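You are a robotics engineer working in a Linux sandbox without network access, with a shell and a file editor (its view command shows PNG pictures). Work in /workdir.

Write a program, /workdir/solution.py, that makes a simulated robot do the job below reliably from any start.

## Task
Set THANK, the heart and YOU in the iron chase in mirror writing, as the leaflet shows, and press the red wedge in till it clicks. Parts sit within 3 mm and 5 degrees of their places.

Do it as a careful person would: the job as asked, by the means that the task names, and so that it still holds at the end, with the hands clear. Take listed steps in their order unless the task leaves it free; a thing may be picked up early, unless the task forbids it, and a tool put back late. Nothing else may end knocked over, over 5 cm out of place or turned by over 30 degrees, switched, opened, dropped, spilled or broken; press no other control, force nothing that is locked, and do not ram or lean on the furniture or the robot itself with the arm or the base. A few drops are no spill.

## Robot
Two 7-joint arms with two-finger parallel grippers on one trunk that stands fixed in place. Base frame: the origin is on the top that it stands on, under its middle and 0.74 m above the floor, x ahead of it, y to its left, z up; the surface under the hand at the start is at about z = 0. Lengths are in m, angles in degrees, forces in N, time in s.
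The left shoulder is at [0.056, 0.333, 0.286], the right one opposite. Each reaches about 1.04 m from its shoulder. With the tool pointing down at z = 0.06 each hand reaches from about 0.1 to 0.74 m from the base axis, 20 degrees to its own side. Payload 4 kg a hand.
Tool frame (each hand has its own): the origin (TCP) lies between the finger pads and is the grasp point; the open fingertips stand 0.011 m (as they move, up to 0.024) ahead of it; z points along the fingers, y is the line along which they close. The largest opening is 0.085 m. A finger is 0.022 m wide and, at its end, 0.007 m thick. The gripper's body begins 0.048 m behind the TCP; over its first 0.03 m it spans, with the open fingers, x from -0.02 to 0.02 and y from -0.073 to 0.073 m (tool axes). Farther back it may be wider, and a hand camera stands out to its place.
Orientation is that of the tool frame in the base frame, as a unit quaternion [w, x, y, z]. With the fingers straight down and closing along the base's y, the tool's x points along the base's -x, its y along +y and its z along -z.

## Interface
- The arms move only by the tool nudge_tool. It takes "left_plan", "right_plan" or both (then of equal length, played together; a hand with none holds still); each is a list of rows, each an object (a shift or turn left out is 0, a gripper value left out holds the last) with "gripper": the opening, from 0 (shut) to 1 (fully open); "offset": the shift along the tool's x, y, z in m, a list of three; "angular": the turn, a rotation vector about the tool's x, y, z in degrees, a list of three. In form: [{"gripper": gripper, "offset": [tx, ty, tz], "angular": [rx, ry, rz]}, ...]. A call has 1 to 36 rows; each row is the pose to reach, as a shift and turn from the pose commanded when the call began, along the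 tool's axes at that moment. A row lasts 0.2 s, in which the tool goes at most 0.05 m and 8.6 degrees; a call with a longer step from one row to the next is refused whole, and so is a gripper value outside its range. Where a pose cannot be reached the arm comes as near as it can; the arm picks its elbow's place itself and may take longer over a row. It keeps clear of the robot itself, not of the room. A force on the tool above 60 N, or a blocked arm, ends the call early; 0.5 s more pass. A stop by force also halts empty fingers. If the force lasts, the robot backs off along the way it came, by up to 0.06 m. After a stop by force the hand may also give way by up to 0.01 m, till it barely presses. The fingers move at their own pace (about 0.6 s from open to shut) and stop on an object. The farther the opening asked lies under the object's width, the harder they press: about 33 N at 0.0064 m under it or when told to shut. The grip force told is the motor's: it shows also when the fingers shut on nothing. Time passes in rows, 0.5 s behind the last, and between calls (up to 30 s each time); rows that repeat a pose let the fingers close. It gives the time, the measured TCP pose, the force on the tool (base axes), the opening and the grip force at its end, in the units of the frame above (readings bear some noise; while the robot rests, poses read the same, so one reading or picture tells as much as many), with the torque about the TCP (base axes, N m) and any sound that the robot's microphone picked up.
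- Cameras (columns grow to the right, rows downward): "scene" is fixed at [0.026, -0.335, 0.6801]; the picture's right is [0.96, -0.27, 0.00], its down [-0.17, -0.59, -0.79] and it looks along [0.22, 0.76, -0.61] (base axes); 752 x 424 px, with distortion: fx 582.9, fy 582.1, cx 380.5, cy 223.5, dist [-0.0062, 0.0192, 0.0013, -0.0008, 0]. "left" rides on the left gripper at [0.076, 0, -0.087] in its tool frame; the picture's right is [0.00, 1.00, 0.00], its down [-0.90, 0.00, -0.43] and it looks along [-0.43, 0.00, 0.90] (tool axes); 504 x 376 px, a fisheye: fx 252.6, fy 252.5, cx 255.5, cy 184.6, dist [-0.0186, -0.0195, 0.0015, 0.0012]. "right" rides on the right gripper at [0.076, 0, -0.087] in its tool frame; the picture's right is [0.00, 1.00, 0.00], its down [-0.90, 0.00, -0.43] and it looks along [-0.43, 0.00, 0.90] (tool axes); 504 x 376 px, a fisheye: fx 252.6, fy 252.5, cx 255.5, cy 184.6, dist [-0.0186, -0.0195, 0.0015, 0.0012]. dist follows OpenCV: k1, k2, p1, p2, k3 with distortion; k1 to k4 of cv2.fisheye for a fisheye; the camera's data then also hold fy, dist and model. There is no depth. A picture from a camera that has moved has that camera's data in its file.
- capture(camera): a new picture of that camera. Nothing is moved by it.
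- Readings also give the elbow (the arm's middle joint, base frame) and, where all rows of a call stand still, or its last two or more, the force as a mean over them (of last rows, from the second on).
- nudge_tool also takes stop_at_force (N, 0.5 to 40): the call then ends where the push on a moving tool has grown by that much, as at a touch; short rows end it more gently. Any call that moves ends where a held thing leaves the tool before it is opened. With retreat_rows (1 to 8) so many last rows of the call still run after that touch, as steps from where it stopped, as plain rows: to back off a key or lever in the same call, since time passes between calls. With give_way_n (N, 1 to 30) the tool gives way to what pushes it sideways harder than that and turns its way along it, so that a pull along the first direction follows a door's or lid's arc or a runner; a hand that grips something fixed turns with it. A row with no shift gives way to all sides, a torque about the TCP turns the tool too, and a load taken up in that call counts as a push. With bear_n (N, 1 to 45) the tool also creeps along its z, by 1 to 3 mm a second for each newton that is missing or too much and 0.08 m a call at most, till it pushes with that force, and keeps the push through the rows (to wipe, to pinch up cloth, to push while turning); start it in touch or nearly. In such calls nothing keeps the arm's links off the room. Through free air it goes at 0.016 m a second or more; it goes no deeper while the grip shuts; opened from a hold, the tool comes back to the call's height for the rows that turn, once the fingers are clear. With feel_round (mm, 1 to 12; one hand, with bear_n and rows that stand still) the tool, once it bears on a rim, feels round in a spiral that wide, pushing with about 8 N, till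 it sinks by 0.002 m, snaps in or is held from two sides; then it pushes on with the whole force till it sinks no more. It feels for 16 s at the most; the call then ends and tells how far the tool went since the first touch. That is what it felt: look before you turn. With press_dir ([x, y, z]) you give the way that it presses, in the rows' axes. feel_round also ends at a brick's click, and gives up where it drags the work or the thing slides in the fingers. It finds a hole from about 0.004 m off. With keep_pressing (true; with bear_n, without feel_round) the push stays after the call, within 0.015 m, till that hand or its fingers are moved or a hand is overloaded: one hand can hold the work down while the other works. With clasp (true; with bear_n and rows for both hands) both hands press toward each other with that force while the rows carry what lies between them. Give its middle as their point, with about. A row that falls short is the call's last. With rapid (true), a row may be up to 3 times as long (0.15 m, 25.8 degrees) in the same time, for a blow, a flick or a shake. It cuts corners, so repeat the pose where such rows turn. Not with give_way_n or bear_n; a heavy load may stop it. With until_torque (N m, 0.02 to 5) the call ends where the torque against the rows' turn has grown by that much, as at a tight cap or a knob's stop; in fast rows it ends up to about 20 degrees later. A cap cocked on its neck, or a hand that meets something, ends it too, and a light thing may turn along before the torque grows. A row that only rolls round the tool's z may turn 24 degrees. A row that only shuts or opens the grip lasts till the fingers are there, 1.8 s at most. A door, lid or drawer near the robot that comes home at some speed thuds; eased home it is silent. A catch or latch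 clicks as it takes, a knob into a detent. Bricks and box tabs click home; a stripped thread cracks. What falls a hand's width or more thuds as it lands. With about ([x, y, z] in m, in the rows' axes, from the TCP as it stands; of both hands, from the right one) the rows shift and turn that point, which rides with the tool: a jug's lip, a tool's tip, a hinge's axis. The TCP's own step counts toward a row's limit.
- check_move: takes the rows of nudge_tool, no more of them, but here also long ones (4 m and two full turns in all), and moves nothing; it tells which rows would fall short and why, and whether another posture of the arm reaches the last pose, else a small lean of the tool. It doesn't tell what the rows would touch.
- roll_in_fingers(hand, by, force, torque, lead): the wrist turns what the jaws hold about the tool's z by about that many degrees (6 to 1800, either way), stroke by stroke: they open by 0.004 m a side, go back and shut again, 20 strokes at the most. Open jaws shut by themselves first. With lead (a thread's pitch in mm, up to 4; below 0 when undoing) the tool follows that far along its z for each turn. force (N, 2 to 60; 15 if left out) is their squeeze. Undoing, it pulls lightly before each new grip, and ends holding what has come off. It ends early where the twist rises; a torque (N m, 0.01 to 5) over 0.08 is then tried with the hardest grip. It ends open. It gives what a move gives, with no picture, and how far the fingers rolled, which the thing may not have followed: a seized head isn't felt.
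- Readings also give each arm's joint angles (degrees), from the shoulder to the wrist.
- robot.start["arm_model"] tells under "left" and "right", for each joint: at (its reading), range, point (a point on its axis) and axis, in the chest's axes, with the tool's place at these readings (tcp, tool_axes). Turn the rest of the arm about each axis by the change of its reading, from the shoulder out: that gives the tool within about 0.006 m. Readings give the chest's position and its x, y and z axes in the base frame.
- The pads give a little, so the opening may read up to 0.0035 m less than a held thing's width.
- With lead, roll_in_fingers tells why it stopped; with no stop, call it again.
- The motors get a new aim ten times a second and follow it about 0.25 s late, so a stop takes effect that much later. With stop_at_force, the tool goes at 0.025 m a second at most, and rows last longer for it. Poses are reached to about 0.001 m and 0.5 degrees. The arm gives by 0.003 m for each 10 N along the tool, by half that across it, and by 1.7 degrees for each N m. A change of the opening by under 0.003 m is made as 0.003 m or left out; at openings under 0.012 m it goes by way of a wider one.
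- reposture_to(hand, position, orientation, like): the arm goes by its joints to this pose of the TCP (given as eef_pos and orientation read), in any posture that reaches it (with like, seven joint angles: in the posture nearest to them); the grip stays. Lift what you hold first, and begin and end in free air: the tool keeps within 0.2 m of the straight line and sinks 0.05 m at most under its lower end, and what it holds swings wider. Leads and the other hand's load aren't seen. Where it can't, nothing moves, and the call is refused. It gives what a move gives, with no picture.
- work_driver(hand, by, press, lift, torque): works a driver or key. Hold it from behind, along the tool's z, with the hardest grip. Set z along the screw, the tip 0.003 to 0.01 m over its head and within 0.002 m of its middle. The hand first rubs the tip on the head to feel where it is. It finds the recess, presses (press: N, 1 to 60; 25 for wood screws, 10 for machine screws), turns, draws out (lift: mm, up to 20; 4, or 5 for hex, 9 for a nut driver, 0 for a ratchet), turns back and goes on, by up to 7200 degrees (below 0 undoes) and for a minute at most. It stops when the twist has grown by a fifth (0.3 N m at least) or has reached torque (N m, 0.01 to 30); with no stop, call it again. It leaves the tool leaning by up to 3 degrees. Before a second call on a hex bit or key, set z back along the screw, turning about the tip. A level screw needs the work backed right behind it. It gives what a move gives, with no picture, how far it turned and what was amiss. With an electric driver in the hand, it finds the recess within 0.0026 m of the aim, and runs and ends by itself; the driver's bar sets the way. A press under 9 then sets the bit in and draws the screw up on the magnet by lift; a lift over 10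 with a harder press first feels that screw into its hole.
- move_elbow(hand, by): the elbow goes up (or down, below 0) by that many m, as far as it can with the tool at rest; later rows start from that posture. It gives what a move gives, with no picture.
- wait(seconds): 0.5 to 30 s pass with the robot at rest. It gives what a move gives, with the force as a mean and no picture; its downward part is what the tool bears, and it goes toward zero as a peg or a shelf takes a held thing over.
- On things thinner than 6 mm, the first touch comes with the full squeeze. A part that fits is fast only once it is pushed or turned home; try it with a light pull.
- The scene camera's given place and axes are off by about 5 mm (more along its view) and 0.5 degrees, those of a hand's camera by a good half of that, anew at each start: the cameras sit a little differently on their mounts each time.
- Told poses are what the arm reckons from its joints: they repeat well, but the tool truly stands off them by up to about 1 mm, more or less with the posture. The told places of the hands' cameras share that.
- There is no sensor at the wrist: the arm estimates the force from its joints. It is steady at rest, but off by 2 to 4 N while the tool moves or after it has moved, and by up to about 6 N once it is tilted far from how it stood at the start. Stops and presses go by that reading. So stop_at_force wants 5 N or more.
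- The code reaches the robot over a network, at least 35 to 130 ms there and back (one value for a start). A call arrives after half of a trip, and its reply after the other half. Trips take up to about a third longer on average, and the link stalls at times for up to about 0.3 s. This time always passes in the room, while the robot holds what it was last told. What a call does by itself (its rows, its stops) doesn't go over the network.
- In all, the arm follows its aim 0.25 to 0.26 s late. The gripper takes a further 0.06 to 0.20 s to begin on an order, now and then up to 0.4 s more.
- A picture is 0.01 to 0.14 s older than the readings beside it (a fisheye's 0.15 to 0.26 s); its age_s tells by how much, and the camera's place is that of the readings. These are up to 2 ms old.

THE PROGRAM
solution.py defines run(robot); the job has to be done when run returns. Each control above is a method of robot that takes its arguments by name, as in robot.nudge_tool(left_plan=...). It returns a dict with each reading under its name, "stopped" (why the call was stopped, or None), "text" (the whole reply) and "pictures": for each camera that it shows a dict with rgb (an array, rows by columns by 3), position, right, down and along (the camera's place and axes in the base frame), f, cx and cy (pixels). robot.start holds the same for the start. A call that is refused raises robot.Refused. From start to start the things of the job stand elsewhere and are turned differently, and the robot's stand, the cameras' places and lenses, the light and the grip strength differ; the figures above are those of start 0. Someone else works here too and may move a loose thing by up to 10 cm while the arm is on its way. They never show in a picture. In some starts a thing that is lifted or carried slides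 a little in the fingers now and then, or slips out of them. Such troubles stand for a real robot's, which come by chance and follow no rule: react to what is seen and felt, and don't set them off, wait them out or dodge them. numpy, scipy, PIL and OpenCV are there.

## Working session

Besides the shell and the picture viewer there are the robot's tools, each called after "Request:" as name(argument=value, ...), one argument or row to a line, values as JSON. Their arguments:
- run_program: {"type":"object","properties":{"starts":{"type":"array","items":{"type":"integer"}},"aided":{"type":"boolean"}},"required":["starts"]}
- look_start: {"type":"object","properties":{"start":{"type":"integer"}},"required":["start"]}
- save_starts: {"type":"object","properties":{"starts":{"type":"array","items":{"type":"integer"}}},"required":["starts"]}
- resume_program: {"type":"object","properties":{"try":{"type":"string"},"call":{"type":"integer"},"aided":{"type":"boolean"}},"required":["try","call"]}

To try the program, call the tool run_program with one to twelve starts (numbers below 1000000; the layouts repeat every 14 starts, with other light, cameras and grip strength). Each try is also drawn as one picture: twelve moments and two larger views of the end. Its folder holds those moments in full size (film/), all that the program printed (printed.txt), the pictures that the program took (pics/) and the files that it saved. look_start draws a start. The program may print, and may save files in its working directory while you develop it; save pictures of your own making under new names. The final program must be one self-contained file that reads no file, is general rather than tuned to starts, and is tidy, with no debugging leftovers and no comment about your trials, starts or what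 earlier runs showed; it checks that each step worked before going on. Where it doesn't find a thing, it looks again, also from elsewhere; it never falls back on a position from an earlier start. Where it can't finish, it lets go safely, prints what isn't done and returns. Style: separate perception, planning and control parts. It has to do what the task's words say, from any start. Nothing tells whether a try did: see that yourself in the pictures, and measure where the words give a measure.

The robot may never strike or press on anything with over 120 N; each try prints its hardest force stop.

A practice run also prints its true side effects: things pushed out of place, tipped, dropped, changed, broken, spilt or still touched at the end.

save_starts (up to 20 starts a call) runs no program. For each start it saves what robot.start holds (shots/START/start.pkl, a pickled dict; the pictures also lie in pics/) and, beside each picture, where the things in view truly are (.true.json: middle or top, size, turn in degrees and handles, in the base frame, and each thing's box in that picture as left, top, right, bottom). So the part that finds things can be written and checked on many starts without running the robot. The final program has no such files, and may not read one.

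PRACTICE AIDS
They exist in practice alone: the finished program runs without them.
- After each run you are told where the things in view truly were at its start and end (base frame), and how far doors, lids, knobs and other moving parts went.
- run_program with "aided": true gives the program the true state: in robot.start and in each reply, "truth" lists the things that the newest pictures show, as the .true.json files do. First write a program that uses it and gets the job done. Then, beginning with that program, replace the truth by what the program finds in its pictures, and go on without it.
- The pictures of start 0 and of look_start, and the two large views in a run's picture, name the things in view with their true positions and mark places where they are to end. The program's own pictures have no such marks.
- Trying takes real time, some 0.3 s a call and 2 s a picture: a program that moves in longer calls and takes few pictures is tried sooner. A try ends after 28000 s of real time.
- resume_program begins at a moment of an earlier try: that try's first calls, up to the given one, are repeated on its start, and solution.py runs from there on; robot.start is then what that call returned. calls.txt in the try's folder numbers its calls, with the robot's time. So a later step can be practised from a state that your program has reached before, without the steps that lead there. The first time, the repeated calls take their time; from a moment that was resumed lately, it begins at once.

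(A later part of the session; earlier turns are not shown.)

Request:
run_program(
  starts=[43,44,46,47,48,50,52,53],
)

```text
start 43: the program ran to its end; ended at 901 s after 580 calls; force stops 0; side effects: none; picture: runs/015_start43/film.png
truly, at the start (base frame, m): letter t block middle [0.233, -0.053, 0.021], turned -177.0 degrees; letter h block middle [0.216, 0.032, 0.021], turned -9.0 degrees; letter a block middle [0.136, -0.009, 0.012], turned 122.0 degrees; letter n block middle [0.129, 0.335, 0.011], turned -51.0 degrees; letter k block middle [0.254, 0.346, 0.021], turned -91.0 degrees; heart block middle [0.333, 0.284, 0.021], turned 132.0 degrees; letter y block middle [0.133, 0.281, 0.014], turned -100.0 degrees; letter o block middle [0.137, 0.178, 0.012], turned -4.0 degrees; letter u block middle [0.201, 0.15, 0.021], turned 71.0 degrees; locking wedge middle [0.162, 0.042, 0.019], turned -9.0 degrees; pebble middle [0.722, 0.681, 0.199], turned -150.0 degrees; pebble middle [0.722, 0.68, 0.182], turned 140.0 degrees; pebble middle [0.722, 0.68, 0.166], turned 70.0 degrees; pebble middle [0.733, 0.714, 0.2], turned 170.0 degrees; pebble jar lid middle [0.75, 0.69, 0.265], turned -90.0 degrees; pebble middle [0.751, 0.659, 0.198], turned 50.0 degrees
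truly, at the end (base frame, m): letter t block middle [0.257, 0.102, 0.026], turned -90.0 degrees; letter h block middle [0.256, 0.123, 0.026], turned 90.0 degrees; letter a block middle [0.257, 0.145, 0.026], turned -90.0 degrees; letter n block middle [0.257, 0.167, 0.026], turned -90.0 degrees; letter k block middle [0.257, 0.189, 0.026], turned -90.0 degrees; heart block middle [0.257, 0.212, 0.026], turned -90.0 degrees; letter y block middle [0.257, 0.237, 0.026], turned -90.0 degrees; letter o block middle [0.257, 0.258, 0.026], turned 90.0 degrees; letter u block middle [0.257, 0.279, 0.026], turned -89.0 degrees; locking wedge middle [0.257, 0.298, 0.024], turned 90.0 degrees; yellow rainbow t-shirt middle [0.294, -0.349, 0.033], its own corners (two of the hem, then the upper outer ends) [[0.228, -0.352, 0.002], [0.284, -0.354, 0.001], [0.322, -0.447, 0.001], [0.236, -0.271, 0.006]], the middle of its top edge [0.377, -0.355, 0.002], 20% lying open; letter e block middle [0.261, 0.455, 0.021], turned -2.0 degrees; letter s block middle [0.326, 0.015, 0.021], turned -87.0 degrees
Going on after a mishap: A slipped out of the fingers.
Going on after a mishap: O slipped out of the fingers.
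The line is set and the wedge has clicked in.

start 44: the program ran to its end; ended at 606 s after 429 calls; force stops 0; side effects: none; picture: runs/015_start44/film.png
truly, at the start (base frame, m): letter t block middle [0.245, 0.01, 0.021], turned 158.0 degrees; letter h block middle [0.273, 0.08, 0.021], turned 77.0 degrees; letter a block middle [0.314, 0.3, 0.021], turned -137.0 degrees; letter n block middle [0.209, 0.539, 0.021], turned 10.0 degrees; letter k block middle [0.166, 0.571, 0.021], turned -96.0 degrees; heart block middle [0.329, 0.372, 0.021], turned -153.0 degrees; letter y block middle [0.199, 0.255, 0.021], turned 81.0 degrees; letter o block middle [0.135, 0.474, 0.01], turned -158.0 degrees; letter u block middle [0.31, 0.002, 0.021], turned 135.0 degrees; locking wedge middle [0.196, 0.193, 0.019], turned -143.0 degrees; letter s block middle [0.326, 0.115, 0.021], turned -87.0 degrees; letter e block middle [0.261, 0.555, 0.021], turned -2.0 degrees; wood type leaflet middle [0.5, 0.3, 0.133], turned -90.0 degrees; iron chase middle [0.256, 0.3, 0.017], turned -90.0 degrees; wood type project board middle [0.276, 0.3, 0.005], turned -90.0 degrees; yellow rainbow t-shirt middle [0.294, -0.249, 0.033], its own corners (two of the hem, then the upper outer ends) [[0.228, -0.252, 0.002], [0.284, -0.254, 0.001], [0.322, -0.347, 0.001], [0.236, -0.171, 0.006]], the middle of its top edge [0.377, -0.255, 0.002], 20% lying open
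truly, at the end (base frame, m): letter t block middle [0.255, 0.204, 0.026], turned -91.0 degrees; letter h block middle [0.256, 0.224, 0.026], turned 89.0 degrees; letter a block middle [0.256, 0.246, 0.026], turned -91.0 degrees; letter n block middle [0.256, 0.269, 0.026], turned -91.0 degrees; letter k block middle [0.256, 0.29, 0.026], turned -90.0 degrees; heart block middle [0.256, 0.314, 0.026], turned -90.0 degrees; letter y block middle [0.256, 0.338, 0.026], turned -90.0 degrees; letter o block middle [0.256, 0.36, 0.026], turned 90.0 degrees; letter u block middle [0.256, 0.38, 0.026], turned -90.0 degrees; locking wedge middle [0.256, 0.4, 0.024], turned -90.0 degrees; yellow rainbow t-shirt middle [0.294, -0.249, 0.033], its own corners (two of the hem, then the upper outer ends) [[0.228, -0.252, 0.002], [0.284, -0.254, 0.001], [0.322, -0.347, 0.001], [0.236, -0.171, 0.006]], the middle of its top edge [0.377, -0.255, 0.002], 20% lying open; letter e block middle [0.261, 0.555, 0.021], turned -2.0 degrees; iron chase middle [0.256, 0.301, 0.017], turned -90.0 degrees; wood type project board middle [0.276, 0.3, 0.005], turned -90.0 degrees
The line is set and the wedge has clicked in.

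start 46: the program ran to its end; ended at 1341 s after 855 calls; force stops 0; side effects: none; picture: runs/015_start46/film.png
truly, at the start (base frame, m): letter t block middle [0.219, 0.056, 0.021], turned -63.0 degrees; letter h block middle [0.262, -0.042, 0.011], turned 90.0 degrees; letter a block middle [0.313, 0.19, 0.021], turned -61.0 degrees; letter n block middle [0.145, 0.571, 0.017], turned -131.0 degrees; letter k block middle [0.299, 0.597, 0.021], turned -1.0 degrees; heart block middle [0.324, 0.421, 0.021], turned 174.0 degrees; letter y block middle [0.173, 0.282, 0.021], turned -63.0 degrees; letter o block middle [0.179, 0.521, 0.021], turned 101.0 degrees; letter u block middle [0.348, -0.005, 0.021], turned 149.0 degrees; locking wedge middle [0.261, 0.14, 0.019], turned -83.0 degrees; letter s block middle [0.326, 0.115, 0.021], turned -87.0 degrees; letter e block middle [0.261, 0.555, 0.021], turned -2.0 degrees; pebble middle [0.722, 0.781, 0.199], turned -150.0 degrees; wood type leaflet middle [0.5, 0.3, 0.133], turned -90.0 degrees; pebble middle [0.722, 0.78, 0.182], turned 140.0 degrees; crystal middle [0.754, 0.631, 0.18], turned -126.0 degrees
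truly, at the end (base frame, m): letter t block middle [0.255, 0.202, 0.026], turned -90.0 degrees; letter h block middle [0.255, 0.222, 0.026], turned 90.0 degrees; letter a block middle [0.255, 0.245, 0.026], turned -90.0 degrees; letter n block middle [0.255, 0.267, 0.026], turned 90.0 degrees; letter k block middle [0.255, 0.289, 0.026], turned -90.0 degrees; heart block middle [0.255, 0.312, 0.026], turned -90.0 degrees; letter y block middle [0.255, 0.336, 0.026], turned -90.0 degrees; letter o block middle [0.255, 0.358, 0.026], turned 90.0 degrees; letter u block middle [0.255, 0.378, 0.026], turned -90.0 degrees; locking wedge middle [0.255, 0.398, 0.024], turned -90.0 degrees; yellow rainbow t-shirt middle [0.294, -0.249, 0.033], its own corners (two of the hem, then the upper outer ends) [[0.228, -0.252, 0.002], [0.284, -0.254, 0.001], [0.322, -0.347, 0.001], [0.236, -0.171, 0.006]], the middle of its top edge [0.377, -0.255, 0.002], 20% lying open; letter e block middle [0.261, 0.555, 0.021], turned -2.0 degrees; iron chase middle [0.255, 0.3, 0.017], turned -90.0 degrees; wood type project board middle [0.276, 0.3, 0.005], turned -90.0 degrees
The grasp of wedge missed.
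The grasp of wedge missed.
The grasp of wedge missed.
The grasp of wedge missed.
The grasp of wedge missed.
The line is set and the wedge has clicked in.

start 47: the program ran to its end; ended at 803 s after 549 calls; force stops 0; side effects: none; picture: runs/015_start47/film.png
truly, at the start (base frame, m): letter t block middle [0.117, 0.052, 0.012], turned -13.0 degrees; letter h block middle [0.278, 0.071, 0.021], turned 47.0 degrees; letter a block middle [0.368, 0.016, 0.021], turned 15.0 degrees; letter n block middle [0.273, 0.46, 0.021], turned 34.0 degrees; letter k block middle [0.198, 0.595, 0.021], turned 149.0 degrees; heart block middle [0.326, 0.485, 0.021], turned -87.0 degrees; letter y block middle [0.163, 0.323, 0.021], turned 164.0 degrees; letter o block middle [0.171, 0.478, 0.021], turned 24.0 degrees; letter u block middle [0.13, 0.197, 0.01], turned 102.0 degrees; locking wedge middle [0.171, 0.239, 0.019], turned -109.0 degrees; crystal middle [0.754, 0.631, 0.18], turned -126.0 degrees; crystal middle [0.756, 0.556, 0.17], turned -65.0 degrees; letter s block middle [0.326, 0.115, 0.021], turned -87.0 degrees; letter e block middle [0.261, 0.555, 0.021], turned -2.0 degrees; pebble middle [0.722, 0.781, 0.199], turned -150.0 degrees; pebble middle [0.722, 0.78, 0.182], turned 140.0 degrees
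truly, at the end (base frame, m): letter t block middle [0.255, 0.202, 0.026], turned -90.0 degrees; letter h block middle [0.255, 0.222, 0.026], turned 90.0 degrees; letter a block middle [0.255, 0.244, 0.026], turned -90.0 degrees; letter n block middle [0.255, 0.267, 0.026], turned -90.0 degrees; letter k block middle [0.255, 0.288, 0.026], turned -90.0 degrees; heart block middle [0.255, 0.312, 0.026], turned -90.0 degrees; letter y block middle [0.255, 0.336, 0.026], turned -90.0 degrees; letter o block middle [0.255, 0.358, 0.026], turned 90.0 degrees; letter u block middle [0.255, 0.378, 0.026], turned -90.0 degrees; locking wedge middle [0.255, 0.398, 0.024], turned -90.0 degrees; yellow rainbow t-shirt middle [0.294, -0.249, 0.033], its own corners (two of the hem, then the upper outer ends) [[0.228, -0.252, 0.002], [0.284, -0.254, 0.001], [0.322, -0.347, 0.001], [0.236, -0.171, 0.006]], the middle of its top edge [0.377, -0.255, 0.002], 20% lying open; letter e block middle [0.261, 0.555, 0.021], turned -2.0 degrees; iron chase middle [0.255, 0.3, 0.017], turned -90.0 degrees; wood type project board middle [0.276, 0.3, 0.005], turned -90.0 degrees
The grasp of A missed.
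Going on after a mishap: N slipped out of the fingers.
Going on after a mishap: U slipped out of the fingers.
The line is set and the wedge has clicked in.

start 48: the program ran to its end; ended at 533 s after 320 calls; force stops 0; side effects: none; picture: runs/015_start48/film.png
truly, at the start (base frame, m): letter t block middle [0.18, -0.043, 0.012], turned 58.0 degrees; letter h block middle [0.21, 0.142, 0.021], turned -98.0 degrees; letter a block middle [0.2, 0.249, 0.021], turned -159.0 degrees; letter n block middle [0.163, 0.448, 0.021], turned 167.0 degrees; letter k block middle [0.135, 0.382, 0.011], turned 38.0 degrees; heart block middle [0.349, 0.416, 0.021], turned -65.0 degrees; letter y block middle [0.242, 0.458, 0.021], turned 41.0 degrees; letter o block middle [0.328, 0.6, 0.021], turned -102.0 degrees; letter u block middle [0.163, 0.156, 0.021], turned 138.0 degrees; locking wedge middle [0.388, 0.0, 0.019], turned -139.0 degrees; letter e block middle [0.261, 0.555, 0.021], turned -2.0 degrees; crystal middle [0.754, 0.631, 0.18], turned -126.0 degrees; crystal middle [0.756, 0.556, 0.17], turned -65.0 degrees; letter s block middle [0.326, 0.115, 0.021], turned -87.0 degrees; pebble middle [0.722, 0.781, 0.199], turned -150.0 degrees; pebble middle [0.722, 0.78, 0.182], turned 140.0 degrees
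truly, at the end (base frame, m): letter t block middle [0.257, 0.202, 0.026], turned -90.0 degrees; letter h block middle [0.257, 0.222, 0.026], turned -90.0 degrees; letter a block middle [0.256, 0.245, 0.026], turned -90.0 degrees; letter n block middle [0.256, 0.267, 0.026], turned 91.0 degrees; letter k block middle [0.135, 0.382, 0.011], turned 38.0 degrees; heart block middle [0.349, 0.416, 0.021], turned -65.0 degrees; letter y block middle [0.242, 0.458, 0.021], turned 41.0 degrees; letter o block middle [0.328, 0.6, 0.021], turned -102.0 degrees; letter u block middle [0.163, 0.156, 0.021], turned 138.0 degrees; locking wedge middle [0.388, 0.0, 0.019], turned -139.0 degrees; yellow rainbow t-shirt middle [0.294, -0.249, 0.033], its own corners (two of the hem, then the upper outer ends) [[0.228, -0.252, 0.002], [0.284, -0.254, 0.001], [0.322, -0.347, 0.001], [0.236, -0.171, 0.006]], the middle of its top edge [0.377, -0.255, 0.002], 20% lying open; letter e block middle [0.261, 0.555, 0.021], turned -2.0 degrees; iron chase middle [0.256, 0.3, 0.017], turned -90.0 degrees; wood type project board middle [0.276, 0.3, 0.005], turned -90.0 degrees
Stopped because K wasn't found. Not done: K isn't set, heart isn't set, Y isn't set, O isn't set, U isn't set, wedge isn't set, the wedge hasn't clicked.

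start 50: the program ran to its end; ended at 730 s after 484 calls; force stops 0; side effects: none; picture: runs/015_start50/film.png
truly, at the start (base frame, m): letter t block middle [0.239, -0.103, 0.021], turned -97.0 degrees; letter h block middle [0.13, 0.123, 0.011], turned 176.0 degrees; letter a block middle [0.14, 0.008, 0.016], turned 43.0 degrees; letter n block middle [0.374, 0.467, 0.021], turned -57.0 degrees; letter k block middle [0.183, 0.361, 0.021], turned 5.0 degrees; heart block middle [0.33, 0.299, 0.021], turned -50.0 degrees; letter y block middle [0.324, 0.425, 0.021], turned 33.0 degrees; letter o block middle [0.245, 0.398, 0.021], turned -75.0 degrees; letter u block middle [0.289, -0.03, 0.021], turned -119.0 degrees; locking wedge middle [0.173, 0.295, 0.019], turned 128.0 degrees; letter s block middle [0.326, 0.015, 0.021], turned -87.0 degrees; wood type leaflet middle [0.5, 0.2, 0.133], turned -90.0 degrees; pebble middle [0.722, 0.681, 0.199], turned -150.0 degrees; crystal middle [0.754, 0.531, 0.18], turned -126.0 degrees; pebble middle [0.722, 0.68, 0.182], turned 140.0 degrees; pebble middle [0.722, 0.68, 0.166], turned 70.0 degrees
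truly, at the end (base frame, m): letter t block middle [0.256, 0.102, 0.026], turned -90.0 degrees; letter h block middle [0.256, 0.122, 0.026], turned -90.0 degrees; letter a block middle [0.256, 0.145, 0.026], turned -90.0 degrees; letter n block middle [0.256, 0.167, 0.026], turned 90.0 degrees; letter k block middle [0.256, 0.189, 0.026], turned -90.0 degrees; heart block middle [0.256, 0.212, 0.026], turned -90.0 degrees; letter y block middle [0.256, 0.236, 0.026], turned -90.0 degrees; letter o block middle [0.256, 0.258, 0.026], turned -90.0 degrees; letter u block middle [0.256, 0.278, 0.026], turned -90.0 degrees; locking wedge middle [0.256, 0.298, 0.024], turned 90.0 degrees; yellow rainbow t-shirt middle [0.294, -0.349, 0.033], its own corners (two of the hem, then the upper outer ends) [[0.228, -0.352, 0.002], [0.284, -0.354, 0.001], [0.322, -0.447, 0.001], [0.236, -0.271, 0.006]], the middle of its top edge [0.377, -0.355, 0.002], 20% lying open; letter e block middle [0.261, 0.455, 0.021], turned -2.0 degrees; letter s block middle [0.326, 0.015, 0.021], turned -87.0 degrees
The line is set and the wedge has clicked in.

start 52: the program ran to its end; ended at 429 s after 878 calls; force stops 0; side effects: none; picture: runs/015_start52/film.png
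truly, at the start (base frame, m): letter t block middle [0.202, 0.071, 0.021], turned 148.0 degrees; letter h block middle [0.302, 0.071, 0.021], turned -5.0 degrees; letter a block middle [0.201, 0.146, 0.021], turned -155.0 degrees; letter n block middle [0.169, 0.35, 0.021], turned 18.0 degrees; letter k block middle [0.161, 0.294, 0.021], turned -99.0 degrees; heart block middle [0.355, 0.475, 0.021], turned 142.0 degrees; letter y block middle [0.39, 0.619, 0.018], turned -150.0 degrees; letter o block middle [0.236, 0.483, 0.021], turned -161.0 degrees; letter u block middle [0.295, -0.035, 0.01], turned -56.0 degrees; locking wedge middle [0.332, 0.004, 0.019], turned 164.0 degrees; wood type leaflet middle [0.5, 0.3, 0.133], turned -90.0 degrees; letter s block middle [0.326, 0.115, 0.021], turned -87.0 degrees; letter e block middle [0.261, 0.555, 0.021], turned -2.0 degrees; crystal middle [0.756, 0.556, 0.17], turned -65.0 degrees; wood type project board middle [0.276, 0.3, 0.005], turned -90.0 degrees; iron chase middle [0.256, 0.3, 0.017], turned -90.0 degrees
truly, at the end (base frame, m): letter t block middle [0.256, 0.202, 0.026], turned -90.0 degrees; letter h block middle [0.256, 0.222, 0.026], turned -90.0 degrees; letter a block middle [0.256, 0.245, 0.026], turned -90.0 degrees; letter n block middle [0.256, 0.267, 0.026], turned 90.0 degrees; letter k block middle [0.256, 0.291, 0.026], turned -90.0 degrees; heart block middle [0.257, 0.314, 0.026], turned -90.0 degrees; letter y block middle [0.442, 0.662, 0.012], turned -179.0 degrees; letter o block middle [0.236, 0.483, 0.021], turned -161.0 degrees; letter u block middle [0.295, -0.035, 0.01], turned -56.0 degrees; locking wedge middle [0.332, 0.004, 0.019], turned 164.0 degrees; yellow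 rainbow t-shirt middle [0.294, -0.249, 0.033], its own corners (two of the hem, then the upper outer ends) [[0.228, -0.252, 0.002], [0.284, -0.254, 0.001], [0.322, -0.347, 0.001], [0.236, -0.171, 0.006]], the middle of its top edge [0.377, -0.255, 0.002], 20% lying open; letter e block middle [0.261, 0.555, 0.021], turned -2.0 degrees; iron chase middle [0.256, 0.3, 0.017], turned -90.0 degrees; wood type project board middle [0.276, 0.3, 0.005], turned -90.0 degrees
Stopped because Y can't be taken up. Not done: Y isn't set, O isn't set, U isn't set, wedge isn't set, the wedge hasn't clicked.

start 53: the program ran to its end; ended at 614 s after 435 calls; force stops 0; side effects: none; picture: runs/015_start53/film.png
truly, at the start (base frame, m): letter t block middle [0.255, 0.005, 0.021], turned -36.0 degrees; letter h block middle [0.395, 0.009, 0.021], turned 137.0 degrees; letter a block middle [0.144, 0.184, 0.016], turned -92.0 degrees; letter n block middle [0.348, 0.623, 0.016], turned -177.0 degrees; letter k block middle [0.294, 0.604, 0.021], turned 108.0 degrees; heart block middle [0.326, 0.485, 0.021], turned -87.0 degrees; letter y block middle [0.181, 0.295, 0.021], turned 145.0 degrees; letter o block middle [0.183, 0.608, 0.021], turned -113.0 degrees; letter u block middle [0.35, -0.006, 0.021], turned -85.0 degrees; locking wedge middle [0.246, 0.116, 0.019], turned -160.0 degrees; letter e block middle [0.261, 0.555, 0.021], turned -2.0 degrees; letter s block middle [0.326, 0.115, 0.021], turned -87.0 degrees; wood type leaflet middle [0.5, 0.3, 0.133], turned -90.0 degrees; crystal middle [0.754, 0.631, 0.18], turned -126.0 degrees; crystal middle [0.756, 0.556, 0.17], turned -65.0 degrees; pebble middle [0.722, 0.781, 0.199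], turned -150.0 degrees
truly, at the end (base frame, m): letter t block middle [0.256, 0.202, 0.026], turned -90.0 degrees; letter h block middle [0.256, 0.222, 0.026], turned -90.0 degrees; letter a block middle [0.256, 0.245, 0.026], turned -90.0 degrees; letter n block middle [0.256, 0.267, 0.026], turned -90.0 degrees; letter k block middle [0.256, 0.289, 0.026], turned -90.0 degrees; heart block middle [0.256, 0.312, 0.026], turned -90.0 degrees; letter y block middle [0.256, 0.336, 0.026], turned -90.0 degrees; letter o block middle [0.256, 0.358, 0.026], turned 90.0 degrees; letter u block middle [0.256, 0.378, 0.026], turned -90.0 degrees; locking wedge middle [0.256, 0.398, 0.024], turned -90.0 degrees; yellow rainbow t-shirt middle [0.294, -0.249, 0.033], its own corners (two of the hem, then the upper outer ends) [[0.228, -0.252, 0.002], [0.284, -0.254, 0.001], [0.322, -0.347, 0.001], [0.236, -0.171, 0.006]], the middle of its top edge [0.377, -0.255, 0.002], 20% lying open; letter e block middle [0.261, 0.555, 0.021], turned -2.0 degrees; iron chase middle [0.256, 0.3, 0.017], turned -90.0 degrees; wood type project board middle [0.276, 0.3, 0.005], turned -90.0 degrees
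The grasp of N missed.
Going on after a mishap: K slipped out of the fingers.
Going on after a mishap: O slipped out of the fingers.
The line is set and the wedge has clicked in.
```

```bash
cd /workdir; ls; wc -l src/*.py solution.py; cat runs/015_start48/log.txt | head -80; ls runs/015_start48
```

```text
__pycache__
build.py
cal.py
calib0.py
calls.py
checks.py
collect.py
crop.py
dev.py
dv.py
ed.py
holds.py
lint.py
mont.py
peek.py
pics
rec.py
runs
shots
snap.py
solution.py
src
src_013
start0
t.py
t2.py
t3.py
v
x0.npy
   129 src/a_base.py
    75 src/b_a_model.py
    64 src/b_type.py
   118 src/c_view.py
   201 src/d_fixture.py
   317 src/e_pieces.py
   192 src/f_scene.py
   120 src/g_reach.py
   222 src/h_grasp.py
    94 src/k_arm.py
   498 src/m_job.py
    61 src/z_dev.py
  2091 solution.py
  4182 total
64 identify: wedge[388.0, -1.0, 19.0] up[0.0, 0.0, 1.0] y-139 L9 n1 miss0.01 rival wedge 1.18
64 identify: heart[349.0, 416.0, 20.0] up[0.0, 0.0, 1.0] y-64 L9 n4 miss0.04 rival heart 1.93
64 identify: U[135.0, 381.0, 10.0] up[-1.0, 0.0, 0.0] y0 L0 n4 miss0.03 rival U 1.00
64 identify: S[326.0, 115.0, 20.0] up[0.0, 0.0, 1.0] y93 L9 n4 miss0.04 rival E 4.07
64 identify: O[329.0, 600.0, 20.0] up[0.0, 0.0, 1.0] y-102 L9 n4 miss0.03 rival U 1.87
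64 identify: Y[242.0, 458.0, 20.0] up[0.0, 0.0, 1.0] y41 L9 n4 miss0.04 rival T 2.06
64 identify: U[164.0, 156.0, 20.0] up[0.0, 0.0, 1.0] y139 L9 n4 miss0.03 rival O 1.69
64 identify: H[164.0, 448.0, 20.0] up[0.0, 0.0, 1.0] y170 L9 n3 miss0.08 rival N 1.06
64 identify: E[261.0, 555.0, 20.0] up[0.0, 0.0, 1.0] y-1 L9 n4 miss0.06 rival T 3.20
64 identify: T[180.0, -43.0, 12.0] up[0.0, 0.0, 1.0] y58 L0 n3 miss0.08 rival K 2.10
64 identify: H[211.0, 142.0, 20.0] up[0.0, 0.0, 1.0] y-98 L9 n4 miss0.08 rival N 1.67
64 identify: A[201.0, 249.0, 20.0] up[0.0, 0.0, 1.0] y-157 L9 n4 miss0.10 rival Y 1.65
64 action: --- T pieces w?hU?SOYUH?ETHA
96 step: T[180.0, -43.0, 12.0] up[0.0, 0.0, 1.0] y58 L0 left w28 tilt 12>12 to T[257.0, 202.0, 26.0] up[0.0, 0.0, 1.0] y-90 L14
102 confirm: T d[0.4, 0.4, 0.0] r[0.0, 0.0, 0.3] miss0.04 vis1.00
102 identify: T[180.0, -43.0, 12.0] up[0.0, 0.0, 1.0] y59 L0 n4 miss0.07 rival K 2.66
109 picked: T err[-0.0, -0.2, 0.3] short0.3 w28.1
115 hold: T best[-1.5, -0.0, 2.0] ratio 12.10 firm 8
115 chase: d[0.1, -0.0, 0.0] r[0.0, 0.0, -0.1] share0.82
119 over rim: err[-0.1, -0.2, 0.6] a0.6 F[1.9, -0.3, 1.1] [] 
120 entry: err[-0.1, -0.1, 0.4] a0.4 F[1.5, -0.6, 2.5] [0.0, 0.0025] 
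122 slid: err[-0.1, 0.5, 0.4] a0.5 F[1.8, 0.2, 0.0] [] 
125 confirm: T d[0.0, 0.0, 0.0] r[0.0, 0.0, 0.0] miss0.09 vis0.82
125 identify: T[257.0, 202.0, 26.0] up[-0.0, 0.0, 1.0] y-90 L14 n1 miss0.09 rival Y 1.97
125 action: --- H pieces w?hU?SOYUH?EHAT
134 step: H[211.0, 142.0, 20.0] up[0.0, 0.0, 1.0] y-98 L9 right w22 tilt 0>0 to H[231.0, 105.0, 20.0] up[0.0, 0.0, 1.0] y-90 L9
139 confirm: H d[-0.1, -0.8, 0.0] r[0.0, 0.0, 0.0] miss0.03 vis0.96
139 identify: H[210.0, 142.0, 20.0] up[0.0, 0.0, 1.0] y-98 L9 n4 miss0.04 rival N 3.33
145 picked: H err[0.2, 0.8, 0.7] short0.8 w21.6
148 hold: H best[-4.5, 0.0, 8.0] ratio 3.21 firm 16
152 stopped: right [-0.9, -0.3, 2.9] F[0.9, 1.0, 2.5] stopped in row 10 (right hand): the force on the tool changed by as much as was asked; the commanded pose now 
152 touch: err[-0.9, -0.3, 0.9] a0.3 F[0.9, 1.0, 2.5] [] 
156 confirm: H d[-0.3, 0.2, -0.0] r[-0.0, 0.0, 0.5] miss0.04 vis0.96
156 identify: H[231.0, 105.0, 20.0] up[0.0, -0.0, 1.0] y-90 L9 n1 miss0.04 rival N 2.71
156 action: --- H pieces w?hU?SOYUH?EATH
157 step: H[231.0, 105.0, 20.0] up[-0.0, 0.0, 1.0] y-90 L9 right w28 tilt 0>0 to H[257.0, 222.0, 26.0] up[0.0, 0.0, 1.0] y-90 L14
161 confirm: H d[0.3, 0.6, -0.0] r[0.0, -0.0, -1.5] miss0.18 vis0.95
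161 identify: H[231.0, 105.0, 20.0] up[0.0, -0.0, 1.0] y-90 L9 n2 miss0.10 rival N 1.77
168 picked: H err[0.3, 0.4, 0.2] short0.9 w28.1
170 hold: H best[-3.0, 0.0, 4.0] ratio 4.76 firm 15
170 chase: d[0.0, -0.1, 0.0] r[0.0, 0.0, 0.0] share0.87
174 over rim: err[0.2, 0.4, 0.3] a0.3 F[3.5, 0.3, -1.2] [] 
176 entry: err[-0.5, 0.1, 0.8] a0.3 F[2.1, 1.0, 0.9] [0.0, 0.0025] 
177 slid: err[-0.4, 0.3, 0.7] a0.2 F[0.1, 2.0, -0.1] [] 
180 confirm: H d[0.2, 0.9, -0.0] r[-0.0, -0.0, -0.1] miss0.21 vis0.93
180 identify: H[257.0, 222.0, 26.0] up[-0.0, -0.0, 1.0] y-90 L14 n1 miss0.20 rival N 1.36
180 action: --- A pieces w?hU?SOYUH?EATH
180 step: A[201.0, 249.0, 20.0] up[0.0, 0.0, 1.0] y-157 L9 right w28 tilt 0>0 to A[257.0, 245.0, 25.0] up[0.0, 0.0, 1.0] y-90 L14
184 confirm: A d[0.2, -0.1, 0.0] r[0.0, 0.0, -1.2] miss0.04 vis0.95
184 identify: A[200.0, 249.0, 20.0] up[0.0, 0.0, 1.0] y-158 L9 n4 miss0.04 rival Y 3.75
191 picked: A err[0.7, -0.2, 0.0] short0.7 w28.1
195 hold: A best[-6.0, 0.0, 8.0] ratio 3.22 firm 45
195 chase: d[0.0, -0.2, 0.0] r[0.0, 0.0, -0.1] share0.98
200 over rim: err[0.3, -0.0, 0.8] a0.3 F[3.1, 0.0, 1.1] [] 
201 entry: err[-0.2, -0.3, 0.3] a0.3 F[4.0, 0.8, -0.1] [0.0, 0.0025] 
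202 slid: err[0.1, 1.0, 0.3] a0.4 F[4.9, 1.6, -2.2] [] 
205 confirm: A d[1.0, 0.5, -0.0] r[0.0, 0.0, 2.0] miss0.16 vis0.93
205 identify: A[257.0, 245.0, 26.0] up[-0.0, -0.0, 1.0] y-90 L14 n1 miss0.16 rival K 1.61
205 action: --- N pieces w?hU?SOYUH?ETHA
208 confirm: H d[0.5, -0.4, 0.0] r[0.0, 0.0, -0.4] miss0.17 vis1.00
208 identify: N[163.0, 448.0, 20.0] up[0.0, 0.0, 1.0] y167 L9 n3 miss0.04 rival H 2.03
208 action: --- N pieces w?hU?SOYUNETHA
219 step: N[163.0, 448.0, 20.0] up[0.0, 0.0, 1.0] y166 L9 left w22 tilt 30>30 to N[231.0, 105.0, 20.0] up[0.0, 0.0, 1.0] y0 L9
222 confirm: N d[-0.1, 0.3, 0.0] r[0.0, 0.0, 2.5] miss0.10 vis0.94
222 identify: N[164.0, 448.0, 20.0] up[0.0, 0.0, 1.0] y168 L9 n4 miss0.07 rival H 1.83
228 picked: N err[-0.7, 0.2, -0.4] short0.8 w22.1
235 hold: N best[-1.5, -0.0, -0.0] ratio 4.87 firm 21
240 stopped: left [-0.3, 0.1, 1.5] F[0.6, 0.5, 3.6] stopped in row 10 (left hand): the force on the tool changed by as much as was asked; the commanded pose now l
240 touch: err[-0.3, 0.1, -0.5] a0.4 F[0.6, 0.5, 3.6] [] 
243 confirm: N d[0.3, 0.9, -0.0] r[0.0, 0.0, 0.2] miss0.10 vis0.93
243 identify: N[231.0, 106.0, 20.0] up[-0.0, -0.0, 1.0] y1 L9 n1 miss0.10 rival H 1.29
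243 action: --- N pieces w?hU?SOYUETHAN
249 step: N[231.0, 106.0, 20.0] up[0.0, 0.0, 1.0] y1 L9 right w28 tilt 0>0 to N[256.0, 267.0, 26.0] up[0.0, 0.0, 1.0] y90 L14
254 confirm: N d[-0.1, -0.3, 0.0] r[-0.0, -0.0, -1.9] miss0.05 vis0.95
254 identify: N[231.0, 106.0, 20.0] up[-0.0, -0.0, 1.0] y1 L9 n2 miss0.08 rival H 1.51
260 picked: N err[0.4, -0.5, 0.0] short0.2 w28.1
265 hold: N best[-4.5, 0.0, 4.0] ratio 1.97 firm 29
265 chase: d[0.0, 0.1, 0.0] r[0.0, 0.0, 0.1] share0.93
269 over rim: err[0.5, 0.5, 0.6] a0.3 F[2.4, 2.1, 1.6] [] 
270 entry: err[0.0, 0.6, 0.2] a0.3 F[2.1, -1.1, 0.0] [0.0, 0.0025] 
calls.txt
film
film.png
log.pkl
log.txt
pics
printed.txt
solution.py
```

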